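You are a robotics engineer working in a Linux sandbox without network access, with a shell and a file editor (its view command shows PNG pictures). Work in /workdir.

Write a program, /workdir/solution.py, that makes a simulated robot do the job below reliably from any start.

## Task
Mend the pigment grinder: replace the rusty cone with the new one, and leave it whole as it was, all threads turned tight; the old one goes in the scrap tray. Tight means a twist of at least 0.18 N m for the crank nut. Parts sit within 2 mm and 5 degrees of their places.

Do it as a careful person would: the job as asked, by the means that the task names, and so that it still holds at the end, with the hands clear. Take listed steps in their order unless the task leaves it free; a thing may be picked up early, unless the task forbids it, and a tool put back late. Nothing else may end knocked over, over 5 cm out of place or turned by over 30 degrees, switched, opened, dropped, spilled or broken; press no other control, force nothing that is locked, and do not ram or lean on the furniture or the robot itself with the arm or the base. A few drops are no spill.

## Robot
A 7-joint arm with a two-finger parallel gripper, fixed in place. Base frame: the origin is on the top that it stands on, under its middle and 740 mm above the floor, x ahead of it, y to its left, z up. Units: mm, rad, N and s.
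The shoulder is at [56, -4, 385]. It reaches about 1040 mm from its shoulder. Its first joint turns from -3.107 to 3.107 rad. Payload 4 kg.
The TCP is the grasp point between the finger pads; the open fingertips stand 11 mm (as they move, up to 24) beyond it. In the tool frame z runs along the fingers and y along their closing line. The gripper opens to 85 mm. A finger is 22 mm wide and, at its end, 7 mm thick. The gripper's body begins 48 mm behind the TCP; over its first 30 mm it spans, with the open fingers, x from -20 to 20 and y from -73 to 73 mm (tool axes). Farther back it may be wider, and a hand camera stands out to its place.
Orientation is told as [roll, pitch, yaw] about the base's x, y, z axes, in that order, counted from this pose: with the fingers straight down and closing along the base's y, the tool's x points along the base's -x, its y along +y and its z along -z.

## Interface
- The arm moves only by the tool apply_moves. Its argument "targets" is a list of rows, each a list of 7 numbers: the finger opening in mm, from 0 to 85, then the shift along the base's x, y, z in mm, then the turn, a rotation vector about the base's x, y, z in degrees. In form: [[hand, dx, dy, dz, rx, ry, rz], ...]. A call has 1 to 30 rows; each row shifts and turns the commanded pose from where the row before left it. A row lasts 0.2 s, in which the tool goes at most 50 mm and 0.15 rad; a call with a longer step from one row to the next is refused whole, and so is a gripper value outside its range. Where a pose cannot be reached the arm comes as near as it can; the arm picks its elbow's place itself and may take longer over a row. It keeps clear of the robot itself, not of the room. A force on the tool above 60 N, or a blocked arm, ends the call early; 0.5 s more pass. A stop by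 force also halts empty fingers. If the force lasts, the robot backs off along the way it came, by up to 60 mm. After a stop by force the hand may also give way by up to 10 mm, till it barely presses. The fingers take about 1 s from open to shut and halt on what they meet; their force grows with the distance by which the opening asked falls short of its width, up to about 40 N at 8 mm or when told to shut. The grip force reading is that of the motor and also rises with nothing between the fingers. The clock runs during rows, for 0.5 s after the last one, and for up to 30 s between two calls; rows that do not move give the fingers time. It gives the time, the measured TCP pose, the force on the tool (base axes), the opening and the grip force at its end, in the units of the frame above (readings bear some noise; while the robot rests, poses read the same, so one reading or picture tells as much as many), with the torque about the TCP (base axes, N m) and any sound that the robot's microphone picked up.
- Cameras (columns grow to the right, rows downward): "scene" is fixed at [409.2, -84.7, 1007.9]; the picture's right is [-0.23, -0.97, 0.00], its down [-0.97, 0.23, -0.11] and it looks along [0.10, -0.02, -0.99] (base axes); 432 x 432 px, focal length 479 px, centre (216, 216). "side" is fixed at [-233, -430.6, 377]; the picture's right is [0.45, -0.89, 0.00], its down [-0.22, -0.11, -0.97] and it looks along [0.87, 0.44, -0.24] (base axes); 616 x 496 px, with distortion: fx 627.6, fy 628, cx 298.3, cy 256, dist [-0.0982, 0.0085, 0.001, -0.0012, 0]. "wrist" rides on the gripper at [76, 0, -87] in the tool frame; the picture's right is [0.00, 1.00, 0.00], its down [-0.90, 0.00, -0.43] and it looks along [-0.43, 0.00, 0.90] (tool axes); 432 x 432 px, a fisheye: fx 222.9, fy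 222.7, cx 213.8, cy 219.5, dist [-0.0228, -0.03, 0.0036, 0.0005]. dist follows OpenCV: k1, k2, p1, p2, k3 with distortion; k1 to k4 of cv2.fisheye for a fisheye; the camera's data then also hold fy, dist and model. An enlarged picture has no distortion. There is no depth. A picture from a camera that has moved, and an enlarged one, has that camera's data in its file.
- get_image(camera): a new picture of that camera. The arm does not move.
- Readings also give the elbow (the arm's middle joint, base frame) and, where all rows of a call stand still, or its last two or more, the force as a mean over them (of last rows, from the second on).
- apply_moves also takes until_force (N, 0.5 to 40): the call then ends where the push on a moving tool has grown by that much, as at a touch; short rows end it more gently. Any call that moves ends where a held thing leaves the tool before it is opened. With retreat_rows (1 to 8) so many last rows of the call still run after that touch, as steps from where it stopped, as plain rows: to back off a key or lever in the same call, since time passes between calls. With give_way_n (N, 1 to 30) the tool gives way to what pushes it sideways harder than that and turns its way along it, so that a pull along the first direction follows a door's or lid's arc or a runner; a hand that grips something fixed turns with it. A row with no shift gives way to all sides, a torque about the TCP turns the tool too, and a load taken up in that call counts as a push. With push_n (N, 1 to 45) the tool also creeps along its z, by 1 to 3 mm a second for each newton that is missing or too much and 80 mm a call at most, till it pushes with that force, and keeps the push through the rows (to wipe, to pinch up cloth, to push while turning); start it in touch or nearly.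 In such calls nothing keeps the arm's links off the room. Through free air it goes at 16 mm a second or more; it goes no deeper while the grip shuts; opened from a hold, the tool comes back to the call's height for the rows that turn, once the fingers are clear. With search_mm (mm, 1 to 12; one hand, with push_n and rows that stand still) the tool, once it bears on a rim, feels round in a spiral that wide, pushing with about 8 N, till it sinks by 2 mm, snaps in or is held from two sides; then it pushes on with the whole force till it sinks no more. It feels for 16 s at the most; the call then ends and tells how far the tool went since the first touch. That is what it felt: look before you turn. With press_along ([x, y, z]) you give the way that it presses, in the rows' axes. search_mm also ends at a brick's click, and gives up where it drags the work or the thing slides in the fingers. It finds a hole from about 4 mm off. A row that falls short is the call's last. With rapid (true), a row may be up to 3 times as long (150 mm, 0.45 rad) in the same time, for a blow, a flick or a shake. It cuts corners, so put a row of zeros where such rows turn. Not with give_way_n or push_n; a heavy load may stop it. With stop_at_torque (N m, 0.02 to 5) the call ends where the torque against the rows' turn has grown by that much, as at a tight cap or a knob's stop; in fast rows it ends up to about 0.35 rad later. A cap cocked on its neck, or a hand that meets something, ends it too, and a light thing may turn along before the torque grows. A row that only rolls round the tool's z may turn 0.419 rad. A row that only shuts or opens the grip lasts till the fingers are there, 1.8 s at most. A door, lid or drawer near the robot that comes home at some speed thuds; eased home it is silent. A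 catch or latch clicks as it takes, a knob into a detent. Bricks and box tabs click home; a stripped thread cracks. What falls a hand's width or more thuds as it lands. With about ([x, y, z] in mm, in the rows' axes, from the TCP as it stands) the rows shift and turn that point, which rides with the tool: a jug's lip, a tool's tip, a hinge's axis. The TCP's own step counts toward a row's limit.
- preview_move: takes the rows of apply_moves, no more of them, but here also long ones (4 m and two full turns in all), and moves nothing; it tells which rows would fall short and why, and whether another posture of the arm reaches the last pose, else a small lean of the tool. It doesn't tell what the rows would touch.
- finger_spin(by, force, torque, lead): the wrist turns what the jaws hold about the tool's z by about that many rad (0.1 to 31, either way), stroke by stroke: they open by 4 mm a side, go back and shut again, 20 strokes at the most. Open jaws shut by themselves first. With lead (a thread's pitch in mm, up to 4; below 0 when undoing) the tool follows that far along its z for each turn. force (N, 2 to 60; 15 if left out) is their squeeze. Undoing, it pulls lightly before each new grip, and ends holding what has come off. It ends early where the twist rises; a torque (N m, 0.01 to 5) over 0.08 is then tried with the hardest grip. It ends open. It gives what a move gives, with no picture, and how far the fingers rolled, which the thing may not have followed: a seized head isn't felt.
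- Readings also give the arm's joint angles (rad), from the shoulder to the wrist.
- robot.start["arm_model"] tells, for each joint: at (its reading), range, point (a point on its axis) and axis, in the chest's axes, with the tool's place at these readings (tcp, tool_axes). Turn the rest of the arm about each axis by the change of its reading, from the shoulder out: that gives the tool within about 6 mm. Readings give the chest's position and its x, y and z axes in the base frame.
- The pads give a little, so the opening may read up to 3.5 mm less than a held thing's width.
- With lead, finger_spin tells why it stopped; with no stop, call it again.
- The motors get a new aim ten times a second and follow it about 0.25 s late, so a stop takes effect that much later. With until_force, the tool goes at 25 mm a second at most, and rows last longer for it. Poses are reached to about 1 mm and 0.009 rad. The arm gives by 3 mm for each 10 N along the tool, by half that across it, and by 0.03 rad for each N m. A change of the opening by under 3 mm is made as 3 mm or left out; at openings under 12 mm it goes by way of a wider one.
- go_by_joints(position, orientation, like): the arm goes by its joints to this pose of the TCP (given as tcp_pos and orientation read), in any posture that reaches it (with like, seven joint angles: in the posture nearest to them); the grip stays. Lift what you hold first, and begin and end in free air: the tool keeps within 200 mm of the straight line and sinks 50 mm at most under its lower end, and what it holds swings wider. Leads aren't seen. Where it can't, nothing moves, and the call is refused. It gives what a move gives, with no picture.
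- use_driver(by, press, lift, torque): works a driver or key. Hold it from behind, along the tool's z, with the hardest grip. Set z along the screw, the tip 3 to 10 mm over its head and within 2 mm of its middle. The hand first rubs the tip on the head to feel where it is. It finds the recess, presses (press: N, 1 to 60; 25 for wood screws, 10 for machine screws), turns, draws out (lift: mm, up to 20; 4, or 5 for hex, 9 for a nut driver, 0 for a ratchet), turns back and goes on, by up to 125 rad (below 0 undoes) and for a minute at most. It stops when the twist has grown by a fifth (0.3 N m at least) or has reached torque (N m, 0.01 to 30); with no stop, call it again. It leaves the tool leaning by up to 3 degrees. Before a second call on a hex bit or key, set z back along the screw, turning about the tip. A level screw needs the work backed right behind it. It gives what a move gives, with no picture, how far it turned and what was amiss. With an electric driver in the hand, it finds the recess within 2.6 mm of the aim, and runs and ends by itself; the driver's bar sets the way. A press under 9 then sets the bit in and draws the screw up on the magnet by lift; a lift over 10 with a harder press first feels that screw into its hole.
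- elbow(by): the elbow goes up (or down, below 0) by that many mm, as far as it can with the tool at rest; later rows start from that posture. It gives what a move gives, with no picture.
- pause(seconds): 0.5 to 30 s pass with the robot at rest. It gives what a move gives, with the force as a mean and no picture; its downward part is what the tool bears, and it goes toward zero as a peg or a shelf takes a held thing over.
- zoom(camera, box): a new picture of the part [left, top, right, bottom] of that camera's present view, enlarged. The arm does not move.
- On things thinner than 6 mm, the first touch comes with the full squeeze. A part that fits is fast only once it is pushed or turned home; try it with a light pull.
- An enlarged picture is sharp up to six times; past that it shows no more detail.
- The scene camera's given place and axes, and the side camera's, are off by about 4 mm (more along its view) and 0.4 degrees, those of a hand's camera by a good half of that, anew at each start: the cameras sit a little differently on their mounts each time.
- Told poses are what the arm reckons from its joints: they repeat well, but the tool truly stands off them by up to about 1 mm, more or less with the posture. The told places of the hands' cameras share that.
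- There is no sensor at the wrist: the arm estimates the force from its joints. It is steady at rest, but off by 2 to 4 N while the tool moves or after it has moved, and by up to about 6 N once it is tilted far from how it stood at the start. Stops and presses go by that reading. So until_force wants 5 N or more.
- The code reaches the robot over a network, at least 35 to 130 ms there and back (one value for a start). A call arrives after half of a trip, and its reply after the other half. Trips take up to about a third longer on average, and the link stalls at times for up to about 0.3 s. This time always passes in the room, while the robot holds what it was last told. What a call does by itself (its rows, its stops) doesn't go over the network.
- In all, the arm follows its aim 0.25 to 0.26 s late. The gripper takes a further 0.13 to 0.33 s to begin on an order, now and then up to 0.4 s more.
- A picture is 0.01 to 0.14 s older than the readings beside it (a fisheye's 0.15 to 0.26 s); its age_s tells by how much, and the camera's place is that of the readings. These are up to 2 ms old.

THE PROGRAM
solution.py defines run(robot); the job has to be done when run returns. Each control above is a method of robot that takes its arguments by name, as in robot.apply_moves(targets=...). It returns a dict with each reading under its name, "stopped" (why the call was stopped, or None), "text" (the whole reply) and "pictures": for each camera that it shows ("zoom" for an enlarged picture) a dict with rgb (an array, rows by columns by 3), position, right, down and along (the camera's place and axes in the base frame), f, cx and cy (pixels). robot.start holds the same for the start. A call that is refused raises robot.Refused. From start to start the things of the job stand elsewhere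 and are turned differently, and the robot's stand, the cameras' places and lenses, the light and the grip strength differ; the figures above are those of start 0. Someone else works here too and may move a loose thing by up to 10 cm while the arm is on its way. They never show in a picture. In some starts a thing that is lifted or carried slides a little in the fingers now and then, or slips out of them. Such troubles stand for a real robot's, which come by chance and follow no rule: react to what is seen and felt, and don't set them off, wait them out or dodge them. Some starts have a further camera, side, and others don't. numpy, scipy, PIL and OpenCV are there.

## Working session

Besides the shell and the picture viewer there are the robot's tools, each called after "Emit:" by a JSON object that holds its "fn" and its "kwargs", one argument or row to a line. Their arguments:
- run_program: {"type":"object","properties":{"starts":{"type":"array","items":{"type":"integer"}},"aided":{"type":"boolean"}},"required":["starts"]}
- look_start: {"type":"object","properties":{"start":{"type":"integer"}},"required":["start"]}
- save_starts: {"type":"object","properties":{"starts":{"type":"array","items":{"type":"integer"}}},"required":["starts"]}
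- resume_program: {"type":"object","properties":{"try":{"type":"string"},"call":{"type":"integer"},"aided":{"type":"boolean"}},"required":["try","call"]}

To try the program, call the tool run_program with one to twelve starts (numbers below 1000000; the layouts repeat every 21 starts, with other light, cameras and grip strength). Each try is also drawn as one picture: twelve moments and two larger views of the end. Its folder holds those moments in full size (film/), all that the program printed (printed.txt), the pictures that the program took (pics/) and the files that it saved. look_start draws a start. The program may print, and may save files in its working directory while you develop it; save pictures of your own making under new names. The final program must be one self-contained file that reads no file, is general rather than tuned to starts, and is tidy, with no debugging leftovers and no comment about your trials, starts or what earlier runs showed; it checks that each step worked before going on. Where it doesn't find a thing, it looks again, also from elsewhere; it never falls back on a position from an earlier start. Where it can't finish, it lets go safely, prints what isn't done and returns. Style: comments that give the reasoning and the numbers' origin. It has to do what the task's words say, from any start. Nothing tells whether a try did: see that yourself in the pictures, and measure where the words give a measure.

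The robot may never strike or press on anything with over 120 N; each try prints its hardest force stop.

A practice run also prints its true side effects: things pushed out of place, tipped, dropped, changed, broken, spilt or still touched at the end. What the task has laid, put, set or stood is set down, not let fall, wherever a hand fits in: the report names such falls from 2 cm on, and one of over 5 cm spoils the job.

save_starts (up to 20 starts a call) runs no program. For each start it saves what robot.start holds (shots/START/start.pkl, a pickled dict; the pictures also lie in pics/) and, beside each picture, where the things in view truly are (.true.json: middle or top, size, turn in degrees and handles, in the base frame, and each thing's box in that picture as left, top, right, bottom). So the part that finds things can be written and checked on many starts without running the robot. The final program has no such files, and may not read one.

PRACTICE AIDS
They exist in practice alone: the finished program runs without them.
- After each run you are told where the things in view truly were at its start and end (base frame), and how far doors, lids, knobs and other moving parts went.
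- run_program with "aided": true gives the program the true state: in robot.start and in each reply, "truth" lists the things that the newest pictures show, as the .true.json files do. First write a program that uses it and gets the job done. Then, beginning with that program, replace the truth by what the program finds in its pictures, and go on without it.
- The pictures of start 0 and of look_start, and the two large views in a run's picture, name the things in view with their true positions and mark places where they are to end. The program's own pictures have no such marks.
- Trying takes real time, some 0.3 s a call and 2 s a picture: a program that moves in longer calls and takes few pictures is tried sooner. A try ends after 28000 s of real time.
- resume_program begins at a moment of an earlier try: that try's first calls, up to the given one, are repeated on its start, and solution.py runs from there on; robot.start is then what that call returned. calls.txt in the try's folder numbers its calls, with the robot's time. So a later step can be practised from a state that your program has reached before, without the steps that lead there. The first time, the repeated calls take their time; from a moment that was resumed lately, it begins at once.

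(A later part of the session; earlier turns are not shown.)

View /workdir/pics/a.png

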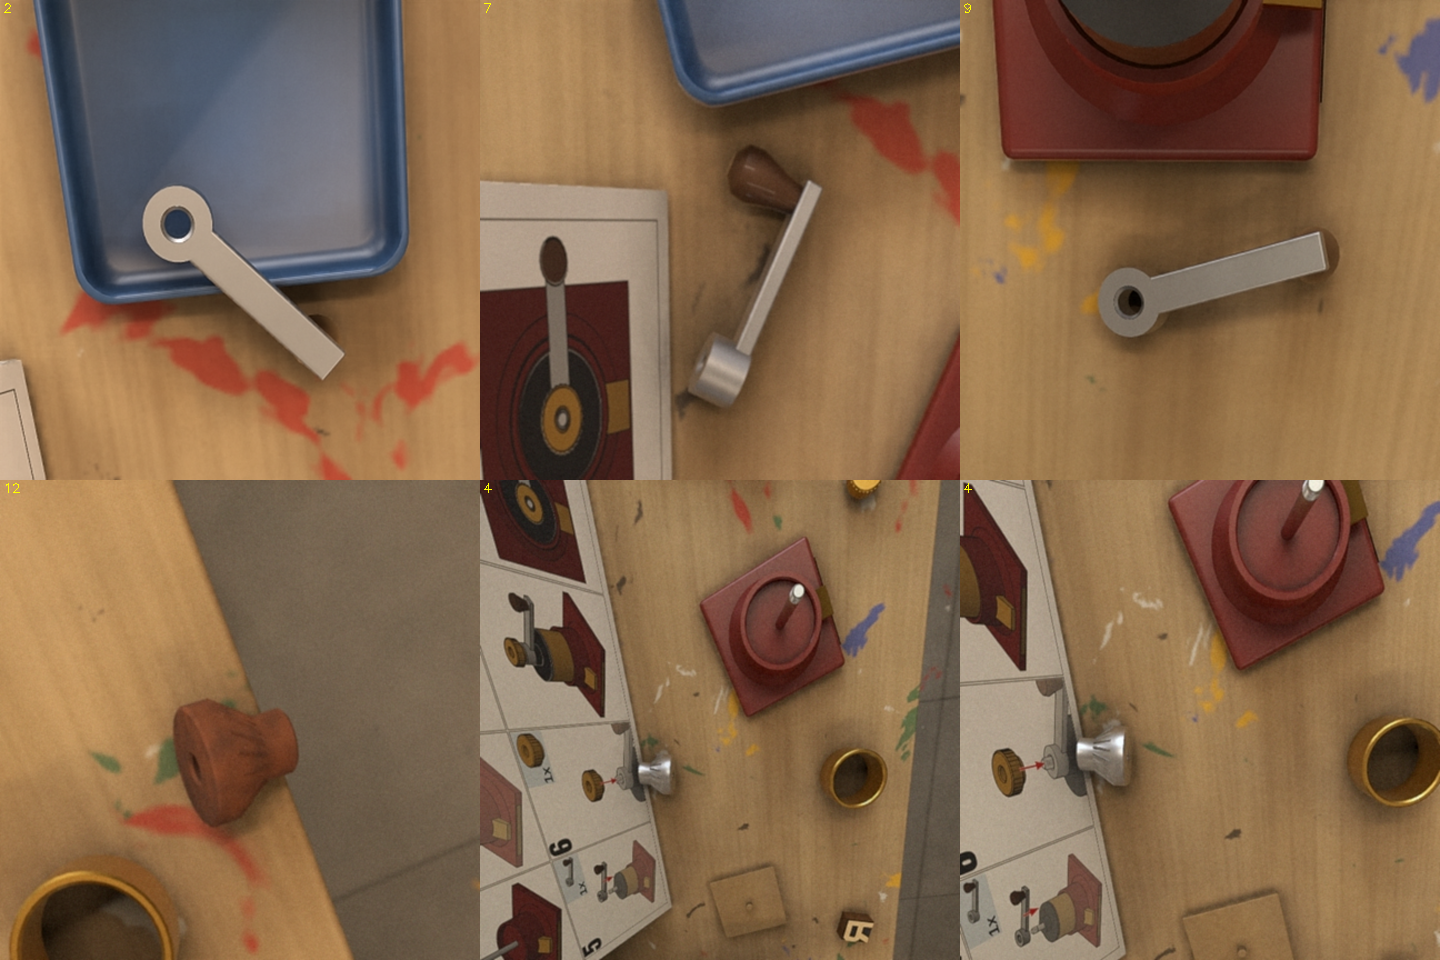

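```bash
cd /workdir; for f in runs/{009,010,012,018,021,022,039,041,043}_*/log.txt; do grep -n "slipped out" $f | head -2 | while IFS=: read n rest; do echo "$(basename $(dirname $f)) $(echo $rest | cut -c1-60) || $(sed -n "$((n-1))p" $f | grep -o '([0-9. -]*)' | head -1) || $(tail -n +$n $f | grep -m1 -E 'measure.*True|Failure' | cut -c1-130)"; done; done; cat runs/027_*/printed.txt; grep -l "held thing left" runs/027_*/calls.txt
```

```text
012_start10 206 !! Mishap the crank slipped out of the fingers || (319.50 361.40 160.00) ||   223   measure crank True v26 0.86 [364.6 534.0 0.6] R(0.0,0.0,y-106.7) err[-0.5 0.8 0.6] ttilt 0 tyaw -106.0
012_start12 232 !! Mishap the cover slipped out of the fingers || (224.60 480.10 139.30) ||   498   !! Failure the cover is nowhere to be seen standing
012_start7 182 !! Mishap the nut slipped out of the fingers || (358.10 -145.00 40.90) ||   192   measure nut True v20 0.78 [360.4 -148.6 0.3] R(0.0,0.0,y-0.0) err[2.4 -0.6 0.3] ttilt 0 tyaw -11.0
012_start7 314 !! Mishap the rusty cone slipped out of the fingers || (618.20 -2.30 228.90) ||   322   measure rusty cone True v55 0.74 [591.8 -28.1 1.0] R(0.0,0.0,y-0.0) err[1.8 -0.1 1.0] ttilt 0 tyaw -31.0
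018_start0 412 !! Mishap the cover slipped out of the fingers || (560.40 15.80 125.60) ||   420   measure cover True v71 0.84 [561.9 15.6 -0.3] R(0.0,0.0,y-0.0) err[-0.1 -0.4 -0.3] ttilt 0 tyaw -17.0
018_start10 183 !! Mishap the nut slipped out of the fingers || (432.80 414.20 101.40) ||   192   measure nut True v18 0.78 [434.7 416.3 -0.3] R(0.0,0.0,y0.0) err[-1.3 0.3 -0.3] ttilt 0 tyaw 110.0
018_start10 258 !! Mishap the cover slipped out of the fingers || (318.10 359.50 139.90) ||   264    measure cover True v39 0.69 [318.5 360.9 84.5] R(0.0,0.0,y0.0) err[-1.5 0.9 0.5] ttilt 0 tyaw 77.0
018_start12 286 !! Mishap the rusty cone slipped out of the fingers || (224.50 480.50 117.00) ||   615   !! Failure the rusty cone is nowhere to be seen standing
018_start7 230 !! Mishap the cover slipped out of the fingers || (487.60 -90.80 139.60) ||   235    measure cover True v32 0.63 [488.1 -91.7 83.1] R(0.0,0.0,y0.0) err[1.1 0.3 -0.9] ttilt 0 tyaw -30.0
021_start28 256 !! Mishap the hopper slipped out of the fingers || (719.20 148.50 199.50) ||   265   measure hopper True v39 0.85 [715.2 136.2 0.4] R(0.0,0.0,y0.0) err[0.2 -0.8 0.4] ttilt 0 tyaw -2.0
022_start43 204 !! Mishap the crank slipped out of the fingers || (585.10 -175.10 175.10) ||   505   !! Failure the crank is nowhere to be seen standing
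022_start57 297 !! Mishap the rusty cone slipped out of the fingers || (431.10 -16.20 131.10) ||   302    measure rusty cone True v46 0.51 [432.5 -16.4 47.1] R(0.0,0.0,y0.0) err[0.5 0.6 1.1] ttilt 0 tyaw -6.0
022_start57 494 !! Mishap the nut slipped out of the fingers || (686.50 173.90 121.40) ||   504   measure nut True v101 0.81 [689.4 170.5 1.2] R(0.0,0.0,y0.0) err[0.4 0.5 1.2] ttilt 0 tyaw 34.0
039_start69 348 !! Mishap the hopper slipped out of the fingers || (577.10 430.50 198.40) ||   688   !! Failure the hopper is nowhere to be seen standing
041_start4 229 !! Mishap the cover slipped out of the fingers || (466.20 -97.20 138.80) ||   234    measure cover True v32 0.61 [466.0 -96.9 84.6] R(0.0,0.0,y-0.0) err[0.0 -0.9 0.6] ttilt 0 tyaw 16.0
041_start4 796 !! Mishap the hopper slipped out of the fingers || (660.90 165.50 381.00) ||  1136  !! Failure the hopper is nowhere to be seen in a way that it can be taken
043_start7 175 !! Mishap the nut slipped out of the fingers || (635.80 -164.10 95.30) ||   183   measure nut True v18 0.81 [632.2 -162.6 -0.2] R(0.0,0.0,y0.0) err[1.2 0.4 -0.2] ttilt 0 tyaw 12.0
solution.py:279: RuntimeWarning: Mean of empty slice.
  scores.append(((field[index[..., 1], index[..., 0]] * wanted).real * shown).mean(1))
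numpy/_core/_methods.py:136: RuntimeWarning: invalid value encountered in divide
  ret = um.true_divide(
Stopped: the crank is nowhere to be seen standing. Not done: fit the crank; screw on the nut and tighten it.
```

```bash
cd /workdir && wc -l core.py core_v5.py && cmp solution.py core_v5.py && sed -n 1,420p core.py
```

```text
  1556 core.py
  1333 core_v5.py
  2889 total
"""Replace the rusty cone of the pigment grinder and leave the grinder whole and tight.

The grinder is a stack on one spindle: cone, hopper, cover, crank and nut. The program unscrews
the nut, lays the parts out on free bench, sets the rusty cone into the scrap tray and builds the
stack again round the new cone. Every part is found by matching its rims, which are circles of
known size, to the edges in the hand camera's pictures, and is looked at again before each grip.

Units are mm, rad, N and N m, in the base frame unless a comment says otherwise. The sizes of
the parts are measured from calibrated pictures of them.
"""
import cv2
import numpy as np
from scipy import ndimage
from scipy.optimize import least_squares
from scipy.spatial.transform import Rotation


class Mishap(Exception):
    """A step didn't work, but may after a new look."""


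class Failure(Exception):
    """The job can't be finished."""


# ---------------------------------------------------------------------------------- geometry

UP = np.array([0.0, 0.0, 1.0])
FLAT = np.array([1.0, 1.0, 0.0])
UPRIGHT = np.eye(3)


def turn(vector):
    return Rotation.from_rotvec(vector).as_matrix()


def wrap(angle):
    return (angle + np.pi) % (2 * np.pi) - np.pi


def way(angle):
    """The level unit vector at this angle from the base's x."""
    return np.stack([np.cos(angle), np.sin(angle), np.zeros_like(angle, float)], -1)


def length(vector):
    return np.linalg.norm(vector, axis=-1)


def tilt_of(axis):
    """The rotation vector that takes the vertical to this axis."""
    normal = np.cross(UP, axis)
    return normal / max(length(normal), 1e-9) * np.arctan2(length(normal), axis[2])


def yaw_of(axes):
    """Where the x of these axes points once their z is set vertical."""
    x = turn(-tilt_of(axes[:, 2] * np.sign(axes[2, 2]))) @ axes[:, 0]
    return np.arctan2(x[1], x[0])


def tool_axes(heading, tilt=(0, 0, 0)):
    """Fingers down, the camera's side towards the heading, and all that tilted."""
    return turn(tilt) @ turn(heading * UP) @ np.diag([1.0, -1.0, -1.0])


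def grid(centre, half, step):
    line = np.arange(-round(half / step), round(half / step) + 1) * step
    x, y = np.meshgrid(line, line)
    return centre + np.stack([x, y, 0 * x], -1)


# ------------------------------------------------------------------------------------- parts
# A shape is a list of edge points in the part's own axes (origin in the middle of its foot).
# Each row holds the point, the edge's direction there, and two normals that have to face the
# camera for the edge to show. A normal of zeros asks nothing.

NEAR, FAR = 1, -1


def rim(height, radius, side=0, count=48, flank=0.0):
    """A circle that shows all round or on one side, unless a flank of this slope hides it."""
    out = way((np.arange(count) + 0.5) * 2 * np.pi / count)
    return np.hstack([out * radius + UP * height, np.cross(UP, out), out * side + UP * flank / 4,
                      out * bool(flank) + UP * flank])


def straight(start, end, count=16):
    along = np.subtract(end, start) / length(np.subtract(end, start))
    return np.hstack([np.linspace(start, end, count), np.tile(along, (count, 1)),
                      np.zeros((count, 6))])


def shifted(shape, offset):
    return shape + np.r_[offset, np.zeros(9)]


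def bore(height):
    """The 8.6 mm bore with its 1 mm chamfer."""
    return np.vstack([rim(height, 5.3, count=32), rim(height - 1, 4.3, FAR, 32)])


# Colours are (log red/green, log green/blue, log brightness) less those of the bench's wood,
# which takes out the light and the camera's colour cast. Each is a lowest and a highest triple.
WOOD = (-0.10, -0.11, -0.65), (0.11, 0.14, 0.50)
RED = (0.20, -0.45, -1.40), (0.90, -0.05, -0.30)
BLUE = (-1.20, -1.30, -1.50), (-0.15, -0.38, 0.50)
BRASS = (-0.15, 0.18, -1.60), (0.40, 0.90, 0.60)
STEEL = (-0.45, -0.55, -0.55), (0.05, -0.12, 1.00)
BLACK = (-0.45, -0.55, -1.70), (0.10, -0.10, -0.35)
RUST = (0.03, -0.30, -1.50), (0.50, 0.10, -0.05)
BROWN = (0.03, -0.25, -1.30), (0.30, 0.12, 0.20)


class Part:
    """What a part looks like, how it is held, and where it is believed to be.

    face is a circle (height, radius) on which its colour shows; pinch is the height at which
    the pads' ends bear, and width its width there; seat is its foot's height in the grinder.
    """

    def __init__(self, name, shape, colour, face, top, radius, pinch, width, seat, lever=None):
        self.name, self.colour, self.face = name, colour, rim(*face)[:, :3]
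        self.top, self.radius, self.pinch, self.width, self.seat = top, radius, pinch, width, seat
        self.round = np.vstack(shape)
        self.mouth = self.round[0, 2]  # the height of the bore's upper end
        self.lever = lever
        self.grips = np.array([0, np.pi])  # the hand's headings, counted from a lever's direction
        self.shape = np.vstack(shape + [lever]) if lever is not None else self.round
        self.opening = min(width + 24, 80)
        self.foot, self.axes = None, UPRIGHT
        self.level = seat  # its foot's height while it is on the spindle
        self.home = 0.0    # the way that it points in the grinder
        self.lost = True

    def middle(self):
        level = (self.shape[:, :3].min(0) + self.shape[:, :3].max(0)) / 2 * FLAT
        return self.foot + self.axes @ (level + UP * self.top / 2)

    def extent(self):
        """The radius round its middle that a picture of it has to cover."""
        return 54 if self.lever is not None else np.hypot(self.radius, self.top / 2) + 12


KNOB = 61  # from the crank's bore to its knob
KNOB_TOP = shifted(rim(28, 4.5), (KNOB, 0, 0))[:, :3]
SPINDLE_TOP = 129
NUT_FREE = SPINDLE_TOP - 1.6  # the chamfers let the loose nut sink this far
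SPINDLE_TIP = rim(SPINDLE_TOP, 3.1)
RECESS_TOP = 52  # the ring that takes the hopper
RECESS = np.vstack([rim(RECESS_TOP, 29.5, count=64), rim(RECESS_TOP, 33.2, count=32)])
BASE = np.vstack([straight(a + 11 * UP, b + 11 * UP) for a, b in (
    (way(k) * 51.6 - way(k + np.pi / 2) * 44, way(k) * 51.6 + way(k + np.pi / 2) * 44)
    for k in np.arange(4) * np.pi / 2)])


def make_parts():
    cone = [rim(34, 9.7), rim(33, 10.7, NEAR), bore(34), rim(8, 19.6, FAR, 64, 0.55),
            rim(1.5, 19.9, NEAR, 64)]
    hopper = [rim(44, 27), rim(44, 25), rim(43, 28), rim(43, 24, FAR), rim(1, 24, FAR),
              rim(1, 28, NEAR)]
    cover = [rim(22, 11), bore(22), rim(11, 11, NEAR), rim(9, 28, FAR, 96), rim(6.5, 28, NEAR, 96)]
    lever = np.vstack([straight((16, y, 5), (48, y, 5)) for y in (-5.5, 5.5)]
                      + [shifted(rim(21.5, 8.6, count=24), (KNOB, 0, 0))])
    nut = [rim(17, 13), rim(16, 14), bore(17), rim(6, 14.1, NEAR)]
    return (Part('rusty cone', cone, RUST, (34, 7.5), 34, 20, 29, 22, 46),
            Part('new cone', cone, STEEL, (34, 7.5), 34, 20, 29, 22, 46),
            Part('hopper', hopper, BRASS, (44, 26), 44, 28, 30, 56, 46),
            Part('cover', cover, BLACK, (10, 19), 22, 28, 17, 22, 84),
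            Part('crank', [rim(14, 11), bore(14)], STEEL, (14, 8), 30, 11, 7, 22, 106, lever),
            Part('nut', nut, BRASS, (17, 9), 17, 14, 11, 28, 120))


class Fallen(Part):
    """A part that has rolled over about its x, as a part with axes of its own.

    Their origin lies on the bench under the grip, and their x is the hand's heading. The vectors
    given are in the part's first axes: its edges as seen from above, its outermost points, the
    vertical, the heading and the grip. A roll about that x, or a push sideways, tips it back.
    """

    def __init__(self, name, colour, edges, hull, up, front, grip, width, roll=0.0, push=0.0):
        left = np.cross(up, front)
        axes = np.column_stack([np.cross(left, up), left, up])
        axes /= length(axes.T)
        hull = (np.vstack(hull)[:, :3] - grip) @ axes
        height = -hull[:, 2].min()
        rows = shifted(np.vstack(edges), np.negative(grip)).reshape(-1, 4, 3) @ axes
        shape = shifted(rows.reshape(-1, 12), UP * height)
        pinch = max(height - 7, 5.5)  # the fingers end 5 mm lower
        super().__init__(name, [shape], colour, (height, 3), 2 * height, width / 2, pinch, width, 0)
        self.opening = width + 14
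        self.lever = shape  # every edge tells its direction
        self.hull, self.roll, self.push = hull + UP * height, -roll * axes[0], push
        if roll > 1:  # held the other way round, so long a roll would put the camera on the bench
            self.grips = np.zeros(1)


def end_edges(height, radius, outwards, up):
    """The rim of an end face: all of it if that faces up, else its upper half."""
    edge = rim(height, radius, count=24)
    return edge[(edge[:, 1] * up[1] > 0.27 * radius) | (up[2] * outwards > 0.3)]


def fallen_crank(angle):
    """On its side the crank is held by the knob. On its back, where the arm covers that, by the
    arm; it would then roll on to a leaning finger, so it is pushed over."""
    on_back, side = abs(angle) > 2.5, np.sign(angle)
    up = [0.24 if on_back else -0.08, np.sin(angle), np.cos(angle)]  # hub and knob both bear
    knob = [shifted(rim(height, radius), (KNOB, 0, 0)) for height, radius in ((24, 8.6), (30, 3))]
    hull = [rim(0, 11), rim(14, 11), *knob]
    edges = [end_edges(0, 11, -1, up), end_edges(14, 11, 1, up)]
    edges += [straight((14, 5.5 * side * y, z), (66, 5.5 * side * y, z), 20)
              for y, z in ((1, 0), (-1, 0) if on_back else (1, 5))]
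    if on_back:
        edges += [rim(0, 5.3, count=12), straight((67, -4, 0), (67, 4, 0), 6)]
        return Fallen('crank', STEEL, edges, hull, up, way(0.0), (32, 0, 2.5), 11, push=27)
    edges.append(straight((KNOB - 3, 0, 30), (KNOB + 3, 0, 30), 4))
    for x in (-1, 1):
        edges += [straight((11 * x, 0, 6), (11 * x, 0, 13), 5),
                  straight((KNOB + 5 * x, 0, 11), (KNOB + 8.2 * x, 0, 21), 8)]
    return Fallen('crank', BROWN, edges, hull, up, UP, (KNOB, 0, 23), 17, roll=0.8 * side)


def fallen_round(part, profile, angle, grip, roll):
    """A round part on its flank, from the heights and radii of that."""
    up = [0, np.sin(angle), np.cos(angle)]
    edges = [end_edges(*profile[0], -1, up), end_edges(*profile[-1], 1, up)]
    edges += [straight((r * x, 0, z + 1), (next_r * x, 0, next_z - 1), int(next_z - z) // 2)
              for (z, r), (next_z, next_r) in zip(profile, profile[1:]) for x in (-1, 1)]
    hull = [rim(*circle) for circle in profile]
    return Fallen(part.name, part.colour, edges, hull, up, UP, (0, 0, grip), 2 * part.radius, roll)


def fallen_poses(part):
    """How else a part may lie. Each roll takes its weight some 10 degrees past the balance."""
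    if part.name == 'crank':  # 1.44 is its side; at the other angles it leans on something
        angles = np.outer([1.05, 1.44, 1.85, 2.25], [-1, 1]).ravel()
        return [fallen_crank(angle) for angle in (np.pi, *angles)]
    if part.name == 'hopper':
        return [fallen_round(part, [(0, 28), (44, 28)], np.pi / 2, 22, 0.85)]
    if 'cone' in part.name:
        return [fallen_round(part, [(0, 19.7), (8, 19.7), (23, 11), (34, 10.7)], 1.9, 5, 1.1)]
    return []


# ---------------------------------------------------------------------------------- pictures

GOOD_MATCH = 0.5  # a rim that is there scores 0.6 to 0.9, wood grain and paint below 0.4


def within(colours, limits):
    return ((colours >= limits[0]) & (colours <= limits[1])).all(-1)


class View:
    """A picture without distortion and the camera that took it."""

    def __init__(self, picture, correction=np.zeros(6), wood=None, hand=None):
        self.rgb = picture['rgb'].astype(np.float32)
        self.focal = picture['f']
        self.centre = np.array([picture['cx'], picture['cy']]) - 0.5
        self.told = (np.array(picture['position'], float),
                     np.column_stack([picture['right'], picture['down'], picture['along']]))
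        self.correct(correction)
        self.wood = self.wood_colour() if wood is None else wood
        self.hand = hand  # the tool's place, axes and finger gap
        self.fields = {}

    def correct(self, correction):
        """Shift and turn the told camera by six numbers in its own axes."""
        origin, axes = self.told
        self.origin, self.axes = origin + axes @ correction[:3], axes @ turn(correction[3:])

    def local(self, points):
        return (points - self.origin) @ self.axes

    def pixels(self, points):
        local = self.local(points)
        return self.focal * local[..., :2] / np.maximum(local[..., 2:], 1e-3) + self.centre

    def scale(self, point):
        """Pixels per mm at this point."""
        return self.focal / max(self.local(point)[2], 30)

    def shows(self, pixels):
        return ((pixels >= 2) & (pixels <= np.array(self.rgb.shape[1::-1]) - 3)).all(-1)

    @staticmethod
    def sample(image, pixels):
        table = np.clip(pixels, -1e4, 1e4).reshape(-1, pixels.shape[-2], 2).astype(np.float32)
        values = cv2.remap(image, table, None, cv2.INTER_LINEAR, borderMode=cv2.BORDER_REPLICATE)
        return values.reshape(*pixels.shape[:-1], -1)

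    def tints(self):
        log = np.log(cv2.GaussianBlur(self.rgb, (0, 0), 0.8) + 6)
        return np.dstack([log[..., 0] - log[..., 1], log[..., 1] - log[..., 2], log.mean(2)])

    def wood_colour(self):
        """The bench is by far the largest light orange thing in a wide picture."""
        tints = self.tints()
        orange = tints[within(tints, ((0.1, 0.29, 4.3), (0.55, 0.65, 6)))]
        return np.median(orange, 0) if len(orange) else np.array([0.27, 0.4, 4.8])

    def colours(self, points):
        """The colour at each point, relative to the wood; NaN outside the picture."""
        pixels = self.pixels(points)
        values = self.sample(self.tints(), pixels) - self.wood
        return np.where(self.shows(pixels)[..., None], values, np.nan)

    def smoothed(self, sigma):
        # The logarithm lets edges on the black cover count like those on bright steel.
        return cv2.GaussianBlur(np.log(self.rgb + 40), (0, 0), sigma)

    def edge_field(self, sigma):
        """Edge direction as a complex number of twice the angle, of size 1 on a clear edge."""
        sigma = round(sigma, 1)
        if sigma not in self.fields:
            image = self.smoothed(sigma)
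            dx, dy = (cv2.Sobel(image, -1, *order) * sigma / 8 for order in ((1, 0), (0, 1)))
            xx, yy, xy = (dx * dx).sum(2), (dy * dy).sum(2), (dx * dy).sum(2)
            self.fields[sigma] = (xx - yy + 2j * xy) / (xx + yy + 0.03 ** 2)  # 0.03: the grain
        return self.fields[sigma]

    def behind_fingers(self, points):
        """A finger is 22 mm wide, with its link as thick, and ends 20 mm beyond the TCP."""
        position, axes, gap = self.hand
        points, eye = (points - position) @ axes, (self.origin - position) @ axes
        share = (np.linspace(-15, 20, 8)[:, None] - eye[2]) / (points[:, 2] - eye[2])
        x, y, _ = abs(eye + share[..., None] * (points - eye)).T
        return ((share.T < 1) & (x < 11) & (y > gap / 2 + 1) & (y < gap / 2 + 22)).any(1)

    def outline(self, shape, foot, axes):
        """The shape's points that face the camera, their pixels, and their normals there."""
        points = foot + shape[:, :3] @ axes.T
        sight = (self.origin - points) / length(self.origin - points)[:, None]
        facing = ~self.behind_fingers(points)
        for face in shape[:, 6:9], shape[:, 9:]:
            facing &= (((face @ axes.T) * sight).sum(1) > 0.08) | ~face.any(1)
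        pixels = self.pixels(points)
        along = self.pixels(points + 0.1 * shape[:, 3:6] @ axes.T) - pixels
        normals = along[:, ::-1] * [1, -1] / np.maximum(length(along), 1e-9)[:, None]
        return shape[facing, :3], pixels[facing], normals[facing]

    def match(self, shape, feet, axes, blur=0.2):
        """For each foot, how well the picture's edges run along the shape's (-1 to 1)."""
        feet = np.reshape(feet, (-1, 3))
        field = self.edge_field(max(1.0, blur * self.scale(feet.mean(0))))
        points, _, normals = self.outline(shape, feet.mean(0), axes)
        wanted = (normals[:, 0] - 1j * normals[:, 1]) ** 2
        scores = []
        for some in np.array_split(feet, len(feet) // 4000 + 1):
            pixels = self.pixels(some[:, None] + points @ axes.T)
            shown = self.shows(pixels)
            index = np.rint(pixels * shown[..., None]).astype(int)
            scores.append(((field[index[..., 1], index[..., 0]] * wanted).real * shown).sum(1))
        return np.concatenate(scores) / max(len(points), 1)

    def nearest_edges(self, pixels, normals, reach):
        """The edge next to each pixel along its normal, and how clear it is (0 to 1)."""
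        steps = np.arange(-np.ceil(2 * reach + 2), np.ceil(2 * reach + 2) + 0.1, 0.5)
        lines = self.sample(self.smoothed(1.0), pixels[:, None] + steps[:, None] * normals[:, None])
        slope = length(lines[:, 2:] - lines[:, :-2])
        before, here, after, steps = slope[:, :-2], slope[:, 1:-1], slope[:, 2:], steps[2:-2]
        clear = (here > before) * (here >= after) * here ** 2 / (here ** 2 + 0.05 ** 2)
        best = np.arange(len(pixels)), (clear * np.exp(-0.5 * (steps / reach) ** 2)).argmax(1)
        bend = np.minimum(before - 2 * here + after, -1e-9)
        offset = steps[best[1]] + np.clip(0.25 * (before - after) / bend, -0.5, 0.5)[best]
        return pixels + offset[:, None] * normals, clear[best]


def refine(views, shape, foot, axes, lift=0.0, tilt=0.0, yaw=0.0):
    """Fit a pose to the edges. The foot is free to shift level; lift, tilt and yaw say by about
    how much it may change in those ways."""
    slack = np.array([3, 3, lift, tilt, tilt, yaw])
    change = np.zeros(6)

    def pose(change):
        return foot + (change * slack)[:3], turn((change * slack)[3:]) @ axes

    def misses(change):
        at, held = pose(change)
        rows = [change]
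        for view, points, edges, normals, clear, unit in seen:
            miss = ((view.pixels(at + points @ held.T) - edges) * normals).sum(1) / unit
            rows.append(np.sqrt(clear / 2) * miss / np.sqrt(1 + miss ** 2))  # outliers level off
        return np.concatenate(rows)

    for reach in (0.7, 0.4, 0.3, 0.25):  # mm; neighbouring rims lie 1 mm apart
        seen = []
        for view in views:
            points, pixels, normals = view.outline(shape, *pose(change))
            shown, span = view.shows(pixels), reach * view.scale(foot)
            if shown.any():
                edges, clear = view.nearest_edges(pixels[shown], normals[shown], max(1.0, span))
                unit = max(0.5, 0.4 * span)
                seen.append((view, points[shown], edges, normals[shown], clear, unit))
        change = least_squares(misses, change, method='lm').x
    return pose(change)


def best_place(view, shape, foot, axes, half):
    """The best matching foot within half mm of this one, at its height."""
    for half, step in ((half, 0.8), (1.2, 0.3)):
        feet = grid(foot, half, step).reshape(-1, 3)
        foot = feet[view.match(shape, feet, axes, 0.8 * step).argmax()]
    return foot


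def locate(view, shape, foot, axes, half):
    """The same, fitted to the edges."""
    return refine([view], shape, best_place(view, shape, foot, axes, half), axes)[0]


def best_yaw(view, shape, foot, yaws):
    scores = [view.match(shape, foot, turn(yaw * UP), 0.8)[0] for yaw in yaws]
    return turn(yaws[np.argmax(scores)] * UP)


def best_tilt(views, part, foot, axes, tilts):
```

```bash
cd /workdir && sed -n 420,860p core.py
```

```text
def best_tilt(views, part, foot, axes, tilts):
    """The best matching of these tilts. They keep the mouth, the plainest feature, in place."""
    mouth = foot + axes[:, 2] * part.mouth
    poses = [(mouth - held[:, 2] * part.mouth, held) for held in turn(tilts) @ axes]
    # The mouth's own rims hardly change with the tilt, so only the others have a vote.
    shape = part.shape[length(part.shape[:, :3] - UP * part.mouth) > 13]
    return max(poses, key=lambda pose: sum(view.match(shape, *pose, 0.8)[0] for view in views))


def peaks(scores, places, count, apart):
    """The places of the highest local maxima, which lie at least so many cells apart."""
    top = scores == ndimage.maximum_filter(scores, 2 * apart + 1)
    order = np.argsort(-scores[top])[:count]
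    return list(zip(scores[top][order], places[top][order]))


def has_colour(view, part, foot, axes):
    colours = view.colours(foot + part.face @ axes.T)
    return within(colours, part.colour).mean() > 0.4


def lacks_knob(view, part, foot, axes):
    """On its back the crank looks much the same, but for the knob."""
    colours = view.colours(foot + KNOB_TOP @ axes.T)
    return part.lever is not None and (within(colours, BROWN) & ~within(colours, WOOD)).mean() < 0.3


def candidates(view, part, centre, half):
    """Poses in a wide picture at which this part may stand, upright or leaning, best first."""
    feet = grid(centre, half, 1.5)
    stances = [UPRIGHT] + [turn(0.3 * way(k * np.pi / 3)) for k in range(6)]
    found = []
    for axes in stances:
        scores = view.match(part.round, feet, axes, 1.0).reshape(feet.shape[:2])
        for score, foot in peaks(scores, feet, 5, 8):
            if score > 0.3 and has_colour(view, part, foot, axes):
                foot, held = refine([view], part.round, foot, axes, tilt=0.1)
                if part.lever is not None:
                    held = best_yaw(view, part.lever, foot, np.arange(0, 2 * np.pi, 0.03))
                if not lacks_knob(view, part, foot, held):
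                    found.append((view.match(part.shape, foot, held)[0], foot, held))
        if found and max(entry[0] for entry in found) > 0.7:
            break
    found.sort(key=lambda entry: -entry[0])
    return [entry[1:] for entry in found if entry[0] > GOOD_MATCH - 0.05]


def find_fallen(view, part, feet):
    """The part as it lies, if it lies at one of these places."""
    stances = turn(np.arange(0, 2 * np.pi, 0.08)[:, None] * UP)
    best, least = None, GOOD_MATCH
    for pose in fallen_poses(part):
        colours = view.colours(feet[:, None] + pose.face[::6])
        near = feet[(within(colours, pose.colour) & ~within(colours, WOOD)).mean(1) > 0.6]
        if len(near):
            scores = np.array([view.match(pose.shape, near, axes, 1.4) for axes in stances])
            stance, foot = np.unravel_index(scores.argmax(), scores.shape)
            foot = best_place(view, pose.shape, near[foot], stances[stance], 3)
            pose.foot, pose.axes = refine([view], pose.shape, foot, stances[stance], yaw=0.05)
            score = view.match(pose.shape, pose.foot, pose.axes, 0.3)[0]
            if score > least:
                best, least = pose, score
    return best


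def red_bases(view, centre, half):
    """Places where a dark red plate stands on wood. The leaflet's grinders stand on white."""
    cells = grid(centre * FLAT + 15 * UP, half, 4.0)
    colours = view.colours(cells)
    distance = length(grid(np.zeros(3), 112, 4.0))

    def share(mask, region):
        return cv2.filter2D(mask.astype(np.float32), -1, region / region.sum())

    red = share(within(colours, RED), distance < 56)
    wood = share(within(colours, WOOD), (distance > 76) & (distance < 112))
    return [cell * FLAT for score, cell in peaks(red * wood, cells, 3, 15) if score > 0.06]


def blue_tray(view, centre, half):
    """The middle of a whole blue square of the tray's size (110 mm), or None."""
    cells = grid(centre * FLAT + 22 * UP, half, 2.0)  # just under its rim
    blue = ndimage.binary_closing(within(view.colours(cells), BLUE), iterations=2)
    labels, count = ndimage.label(ndimage.binary_opening(blue, iterations=1))
    for label in 1 + np.argsort(-np.bincount(labels.ravel())[1:])[:3]:
        middle, sides, _ = cv2.minAreaRect(cells[labels == label][:, :2].astype(np.float32))
        if 95 < min(sides) and max(sides) < 140:
            return np.array([*middle, 0.0])
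    return None


class Bench:
    """A map of the bench top, from wide pictures taken at several places."""

    STEP = 3.0

    def __init__(self, views, grinder):
        self.cells = grid(grinder, 510, self.STEP)
        colours = np.array([view.colours(self.cells) for view in views])
        wood = within(colours, WOOD).any(0)
        top = self.grown(self.grown(wood, -3), 21) | (length(self.cells - grinder) < 70)
        labels, _ = ndimage.label(self.grown(top, -18))
        top = ndimage.binary_fill_holes(labels == labels[self.index(grinder)])
        self.to_edge = self.distance(top) - self.distance(~top)
        # Paint lies flat, so it looks the same from two places; whatever stands up does not, even
        # if it is wooden. Paint differs by 0.04 at most, a block 24 mm high by 0.13 and more.
        self.to_thing = self.distance(self.parallax(colours[..., 2]) < 0.06)

    @staticmethod
    def parallax(maps):
        """How much the fine detail differs between the two maps of brightness that agree best."""
        blur = ndimage.gaussian_filter
        detail = [blur(image, 1) - blur(image, 5) for image in np.nan_to_num(maps)]
        unseen = np.isnan(maps)
        return np.sqrt(np.min([blur((detail[a] - detail[b]) ** 2 + (unseen[a] | unseen[b]), 2)
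                               for a in range(len(maps)) for b in range(a)], 0))

    def distance(self, mask):
        return ndimage.distance_transform_edt(np.pad(mask, 1))[1:-1, 1:-1] * self.STEP

    def grown(self, mask, by):
        return self.distance(mask) > -by if by < 0 else self.distance(~mask) <= by

    def forget(self, point, radius):
        near = length(self.cells - point * FLAT) < radius
        self.to_thing = self.distance((self.to_thing > 0) | near)

    def index(self, points):
        index = np.rint((points - self.cells[0, 0]) / self.STEP).astype(int)
        index = np.clip(index, 0, len(self.cells) - 1)
        return index[..., 1], index[..., 0]

    def inset(self, points):
        """How far inside the bench's edge and the leaflet's foot these points lie."""
        return self.to_edge[self.index(points)]

    def clearance(self, points):
        return np.minimum(self.inset(points), self.to_thing[self.index(points)])


# --------------------------------------------------------------------------------------- arm

WRIST = 310            # from the TCP back to the wrist joint
WRIST_REACH = 258, 700  # radii round the first joint within which the wrist gets over the bench
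PAD_END = 18           # the pads bear this far beyond the TCP; the fingers end 5 mm further


class Arm:
    """Absolute moves on top of the robot's relative rows, and the hand camera."""

    def __init__(self, robot):
        start = robot.start
        self.robot = robot
        self.pivot = np.add(start['chest position'], start['arm_model']['point'][0]) * FLAT
        self.opening = min(85.0, start['finger_gap'])
        self.held = None
        self.read(start)
        self.aim, self.aim_axes = self.position, self.axes
        self.lens = start['pictures']['wrist']
        camera = np.column_stack([self.lens['right'], self.lens['down'], self.lens['along']])
        self.camera = self.axes.T @ (self.lens['position'] - self.position), self.axes.T @ camera
        self.correction = np.zeros(6)
        self.wood = None

    def read(self, reply):
        self.position = np.array(reply['tcp_pos'], float)
        self.axes = (Rotation.from_euler('xyz', reply['orientation']).as_matrix()
                     @ np.diag([-1.0, 1.0, -1.0]))
        self.gap = reply['finger_gap']

    def azimuth(self, point):
        return np.arctan2(point[..., 1] - self.pivot[1], point[..., 0] - self.pivot[0])

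    def radius(self, point):
        return length((point - self.pivot) * FLAT)

    def lean(self, point, tilt=np.zeros(3)):
        """This tilt of the tool, with as much lean added as the wrist needs to get there."""
        radius = self.radius(point + turn(tilt) @ UP * WRIST)
        angle = np.arcsin(np.clip((np.clip(radius, *WRIST_REACH) - radius) / WRIST, -0.6, 0.6))
        return tilt + angle * way(self.azimuth(point) + np.pi / 2)

    def follow(self, poses, **options):
        """Go through these poses, one a row. Tells whether the tool got to the last."""
        for first in range(0, len(poses), 30):
            path = [(self.aim, self.aim_axes)] + poses[first:first + 30]
            rows = []
            for (start, start_axes), (end, end_axes) in zip(path, path[1:]):
                rotation = Rotation.from_matrix(end_axes @ start_axes.T).as_rotvec(degrees=True)
                rows.append([float(x) for x in (self.opening, *(end - start), *rotation)])
            reply = self.robot.apply_moves(targets=rows, **options)
            self.aim, self.aim_axes = path[-1]
            self.read(reply)
            short = bool(reply['stopped']) or length(self.position - self.aim) > 6
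            if short or 'push_n' in options:  # the robot then counts on from where it is
                self.aim, self.aim_axes = self.position, self.axes
            if self.held and self.gap < self.held.width - 5:  # the pads give by 3.5 mm at most
                part, self.held = self.held, None
                part.foot, part.lost = self.position * FLAT, True
                raise Mishap(f'the {part.name} slipped out of the fingers')
            if reply['stopped'] and 'blocked' in reply['stopped']:
                raise Mishap('the arm was blocked')
            if short:
                return False
        return True

    def move(self, position, axes=None, step=45, settle=False, **options):
        """Swing round the first joint to a pose. The heading is counted from the arm's own
        direction, which is the last joint's angle, so that joint never crosses its stop."""
        axes = self.aim_axes if axes is None else axes
        start, end = ([self.azimuth(p), self.radius(p), p[2], wrap(yaw_of(a) - self.azimuth(p)),
                       *tilt_of(-a[:, 2])]
                      for p, a in ((self.aim, self.aim_axes), (position, axes)))
        change = np.subtract(end, start)
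        change[0] = wrap(change[0])
        travel = length([change[0] * max(start[1], end[1]), change[1], change[2]])
        rotation = abs(change[0] + change[3]) + length(change[4:])
        count = int(np.ceil(max(1, travel / step, rotation / 0.14)))
        stations = np.linspace(start, start + change, count + 1)[1:]
        poses = [(self.pivot + way(angle) * radius + UP * height, tool_axes(angle + heading, tilt))
                 for angle, radius, height, heading, *tilt in stations]
        # The arm lags by 0.25 s and a picture by as much: two still rows keep it sharp in place.
        return self.follow(poses + poses[-1:] * (2 * settle), **options)

    def roll(self, angle, about, rise=0.0):
        """Turn about the vertical through a point, rising evenly."""
        count = int(np.ceil(abs(angle) / 0.4))  # a row may roll by 0.419
        turns = [(k / count, turn(UP * angle * k / count)) for k in range(1, count + 1)]
        poses = [(about + spin @ (self.aim - about) + UP * rise * share, spin @ self.aim_axes)
                 for share, spin in turns]
        return self.follow(poses)

    def fingers(self, opening):
        self.opening = opening
        self.follow([(self.aim, self.aim_axes)])

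    def tighten(self, angle, lead, torque):
        """Screw a thing down. Tells how far it turned, and whether it came to the torque."""
        reply = self.robot.finger_spin(by=angle, force=30, torque=torque, lead=lead)
        self.read(reply)
        self.aim, self.aim_axes, self.opening = self.position, self.axes, self.gap
        return abs(reply['fingers rolled']), 'torque asked for' in reply['text']

    def look(self, point, radius):
        """An enlarged hand picture of a ball round this point."""
        origin, axes = self.camera
        x, y, z = axes.T @ (self.axes.T @ (point - self.position) - origin)
        angle = np.arctan2(np.hypot(x, y), z)
        angle *= np.polyval([*self.lens['dist'][::-1], 1], angle ** 2)  # the fisheye's law
        middle = self.lens['f'] * angle * np.array([x, y]) / max(np.hypot(x, y), 1e-9)
        size = self.lens['rgb'].shape[0]
        half = self.lens['f'] * np.arctan(radius / length([x, y, z]))
        half = np.clip(half, size / 12, size / 2.5)  # past six times it gets no sharper
        u, v = np.clip(middle + [self.lens['cx'], self.lens['cy']], half, size - half)
        box = [int(u - half), int(v - half), int(u + half), int(v + half)]
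        return View(self.robot.zoom(camera='wrist', box=box)['pictures']['zoom'],
                    self.correction, self.wood, (self.position, self.axes, self.gap))

    def hold(self, part):
        """Note where the part sits in the hand."""
        self.held = part
        self.grasp = self.axes.T @ (part.foot - self.position), self.axes.T @ part.axes

    def carried(self):
        """The held part's foot and axes as the hand stands now."""
        return self.position + self.axes @ self.grasp[0], self.axes @ self.grasp[1]

    def carry(self, foot, axes=None, step=32, **options):
        """Move so that the held part's foot comes to this point."""
        axes = self.aim_axes if axes is None else axes
        return self.move(foot - axes @ self.grasp[0], axes, step, **options)


# --------------------------------------------------------------------------------------- job

SURVEY_HEIGHT = 340  # the TCP's; the leaflet, the tallest thing on the bench, is 265 high
TRAVEL_HEIGHT = 185  # the TCP's; the fingertips then pass 25 mm over the whole grinder
CARRY_HEIGHT = 150   # a held part's foot, 13 mm over the whole grinder
LEAN_HEIGHT = 280    # from here up the wrist is bent by 0.8 and more
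TOUCH = 7            # N; the force reading is off by up to 4 N in motion
PITCH = 1.25         # the spindle's M8 thread
STROKE = 4.0         # rad a grip, well within the last joint's range of 6.1
RISE = STROKE * PITCH / (2 * np.pi)
TIGHT = 0.3          # N m; the 0.18 asked for and a margin for the reading
TRIES = 6


class Job:

    def __init__(self, robot):
        self.robot = robot
        self.arm = Arm(robot)
        self.parts = make_parts()
        self.rusty, self.new, self.hopper, self.cover, self.crank, self.nut = self.parts
        self.stack = [self.rusty, self.hopper, self.cover, self.crank, self.nut]  # on the spindle
        self.spindle = self.base_axes = self.tray = self.bench = None
        self.bad_spots, self.kept_free = [], []

    def steps(self):
        steps = [('find the grinder, the tray and the new cone', self.survey)]
        for part in (self.nut, self.crank, self.cover, self.hopper):
            steps.append((f'take off the {part.name}', lambda part=part: self.park(part)))
        steps.append(('put the rusty cone into the scrap tray', self.scrap))
        for part in (self.new, self.hopper, self.cover, self.crank):
            steps.append((f'fit the {part.name}', lambda part=part: self.fit(part)))
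        return steps + [('screw on the nut and tighten it', self.screw_on)]

    def attempt(self, step):
        """Every step starts from what it sees and holds, so it can simply be begun again."""
        for left in reversed(range(TRIES)):
            try:
                return step()
            except Mishap as mishap:
                if not left:
                    raise Failure(mishap)

    # ----- getting about

    def rise(self, height=TRAVEL_HEIGHT):
        arm = self.arm
        if arm.held:
            foot = arm.carried()[0]
            height = max(height, arm.position[2] - foot[2] + CARRY_HEIGHT)
            if length((foot - self.spindle) * FLAT) < 10 and foot[2] < SPINDLE_TOP + 3:
                self.draw_off(arm.held, foot[2])
        if arm.aim[2] < height - 1:
            arm.move(arm.aim * FLAT + UP * height, step=25 if arm.held else 45)

    def draw_off(self, part, level):
        """Slowly up the spindle: a part that sticks would lift the whole grinder."""
        arm = self.arm
        start = arm.aim
        if not arm.move(start + UP * (SPINDLE_TOP + 6 - level), step=5, until_force=15):
            arm.move(start, step=5, until_force=15)
            self.release()
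            part.level = np.clip(level, part.seat, NUT_FREE - 0.5)
            self.stack.append(part)
            raise Mishap(f'the {part.name} sticks on the spindle')

    def travel(self, position, axes):
        """Go up, across and down, so that nothing on the bench is in the way."""
        self.rise(max(position[2], TRAVEL_HEIGHT))
        down = self.arm.aim[2] > position[2] + 1
        self.arm.move(position * FLAT + UP * self.arm.aim[2], axes, settle=not down)
        if down:
            self.arm.move(position, settle=True)

    def look_down(self, point, radius, height=SURVEY_HEIGHT):
        """A picture from nearly straight over a point; the camera is 76 mm ahead of the TCP."""
        arm = self.arm
        heading = arm.azimuth(point)
        place = arm.pivot + way(heading) * np.clip(arm.radius(point) - 50, 260, 640)
        self.travel(place + UP * height, tool_axes(heading))
        return arm.look(point, radius)

    # ----- finding things

    def survey(self):
        arm = self.arm
        self.rise(SURVEY_HEIGHT)
        self.find_grinder(self.grinder_guesses())
        self.calibrate()
        view = self.look_down(self.spindle + 60 * UP, 100, 260)
        self.base_axes = self.sight_base(view, np.arange(0, np.pi / 2, 0.02))
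        foot = self.spindle + UP * self.crank.seat
        axes = best_yaw(view, self.crank.lever, foot, np.arange(0, 2 * np.pi, 0.02))
        _, axes = refine([view], self.crank.lever, foot, axes, yaw=0.05)
        if view.match(self.crank.lever, foot, axes, 0.5)[0] < GOOD_MATCH:
            raise Mishap("the crank's arm can't be made out")
        self.crank.axes, self.crank.home = axes, yaw_of(axes)
        along = way(arm.azimuth(self.spindle))
        views = [self.look_down(arm.pivot + along * radius, 600) for radius in (660, 480, 300)]
        self.bench = Bench(views, self.spindle)
        trays = [blue_tray(view, self.spindle, 500) for view in views]
        self.tray = next((tray for tray in trays if tray is not None), None)
        if self.tray is None:
            self.find_tray()
        self.find(self.new)
        self.bench.forget(self.new.foot, 45)  # it is kept track of as a part
        self.kept_free = [self.free_spot(self.hopper)[0]]  # the widest grip has the first choice

    def grinder_guesses(self):
        """Where to look: what the scene camera shows, then all round the arm."""
        arm = self.arm
        rows, columns = self.robot.start['pictures']['scene']['rgb'].shape[:2]
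        for _ in range(2):
            picture = self.robot.zoom(camera='scene', box=[0, 0, columns, rows])['pictures']['zoom']
            for place in red_bases(View(picture), arm.pivot, 800):
                if 200 < arm.radius(place) < 760:
                    yield place
            aside = way(np.clip(arm.azimuth(arm.aim) + 0.9, -2.5, 2.5))  # the arm may hide it
            self.travel(arm.pivot + aside * 300 + UP * SURVEY_HEIGHT, arm.aim_axes)
        for azimuth in np.arange(-1.6, 2.5, 0.8):
            yield arm.pivot + way(azimuth) * 480

    def find_grinder(self, guesses):
        for guess in guesses:
            self.arm.wood = None
            wide = self.look_down(guess, 400)
            self.arm.wood = wide.wood
            for place in red_bases(wide, guess, 330):
                self.spindle = place
                if self.sight_grinder(self.look_down(place + 70 * UP, 90), 28):
                    return
        raise Failure('the grinder is nowhere to be seen')

    def stack_shape(self):
        """The rims on the spindle's axis that show from above as the stack now stands."""
        shown = [part for part in self.stack[-1:] + [self.cover] if part in self.stack]
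        shape = [shifted(part.round, UP * part.level) for part in dict.fromkeys(shown)]
        if self.nut not in self.stack:
            shape.append(SPINDLE_TIP)
        if self.hopper not in self.stack:
            shape.append(RECESS)
        return np.vstack(shape)

    def sight_grinder(self, view, half=8):
        """Measure the spindle's place anew. Tells whether the grinder is about where it was."""
        shape = self.stack_shape()
        foot = locate(view, shape, self.spindle, UPRIGHT, half)
        if view.match(shape, foot, UPRIGHT, 0.4)[0] < GOOD_MATCH - 0.15:  # parts hide each other
            return False
        if self.nut not in self.stack:  # the parts have play on it; its own tip has none
            tip = locate(view, SPINDLE_TIP, foot, UPRIGHT, 0.8)
            if view.match(SPINDLE_TIP, tip, UPRIGHT)[0] > GOOD_MATCH:
                foot = tip
        self.spindle = foot
        for part in self.stack:
            part.foot, part.lost = foot + UP * part.level, False
        return True

    def sight_base(self, view, yaws):
        axes = best_yaw(view, BASE, self.spindle, yaws)
        return refine([view], BASE, self.spindle, axes, yaw=0.03)[1]

    def calibrate(self):
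        """The camera sits some mm off its told place, and a bore forgives under 2 mm. Seen from
        several sides and heights, the nut has to stay in one place at its known height."""
        arm, shape = self.arm, self.stack_shape()
        heading, sightings = arm.azimuth(self.spindle), []
        spread = np.array([2, 2, 4, 0.004, 0.004, 0.004, 10, 10, 0.6])  # camera, then grinder
```

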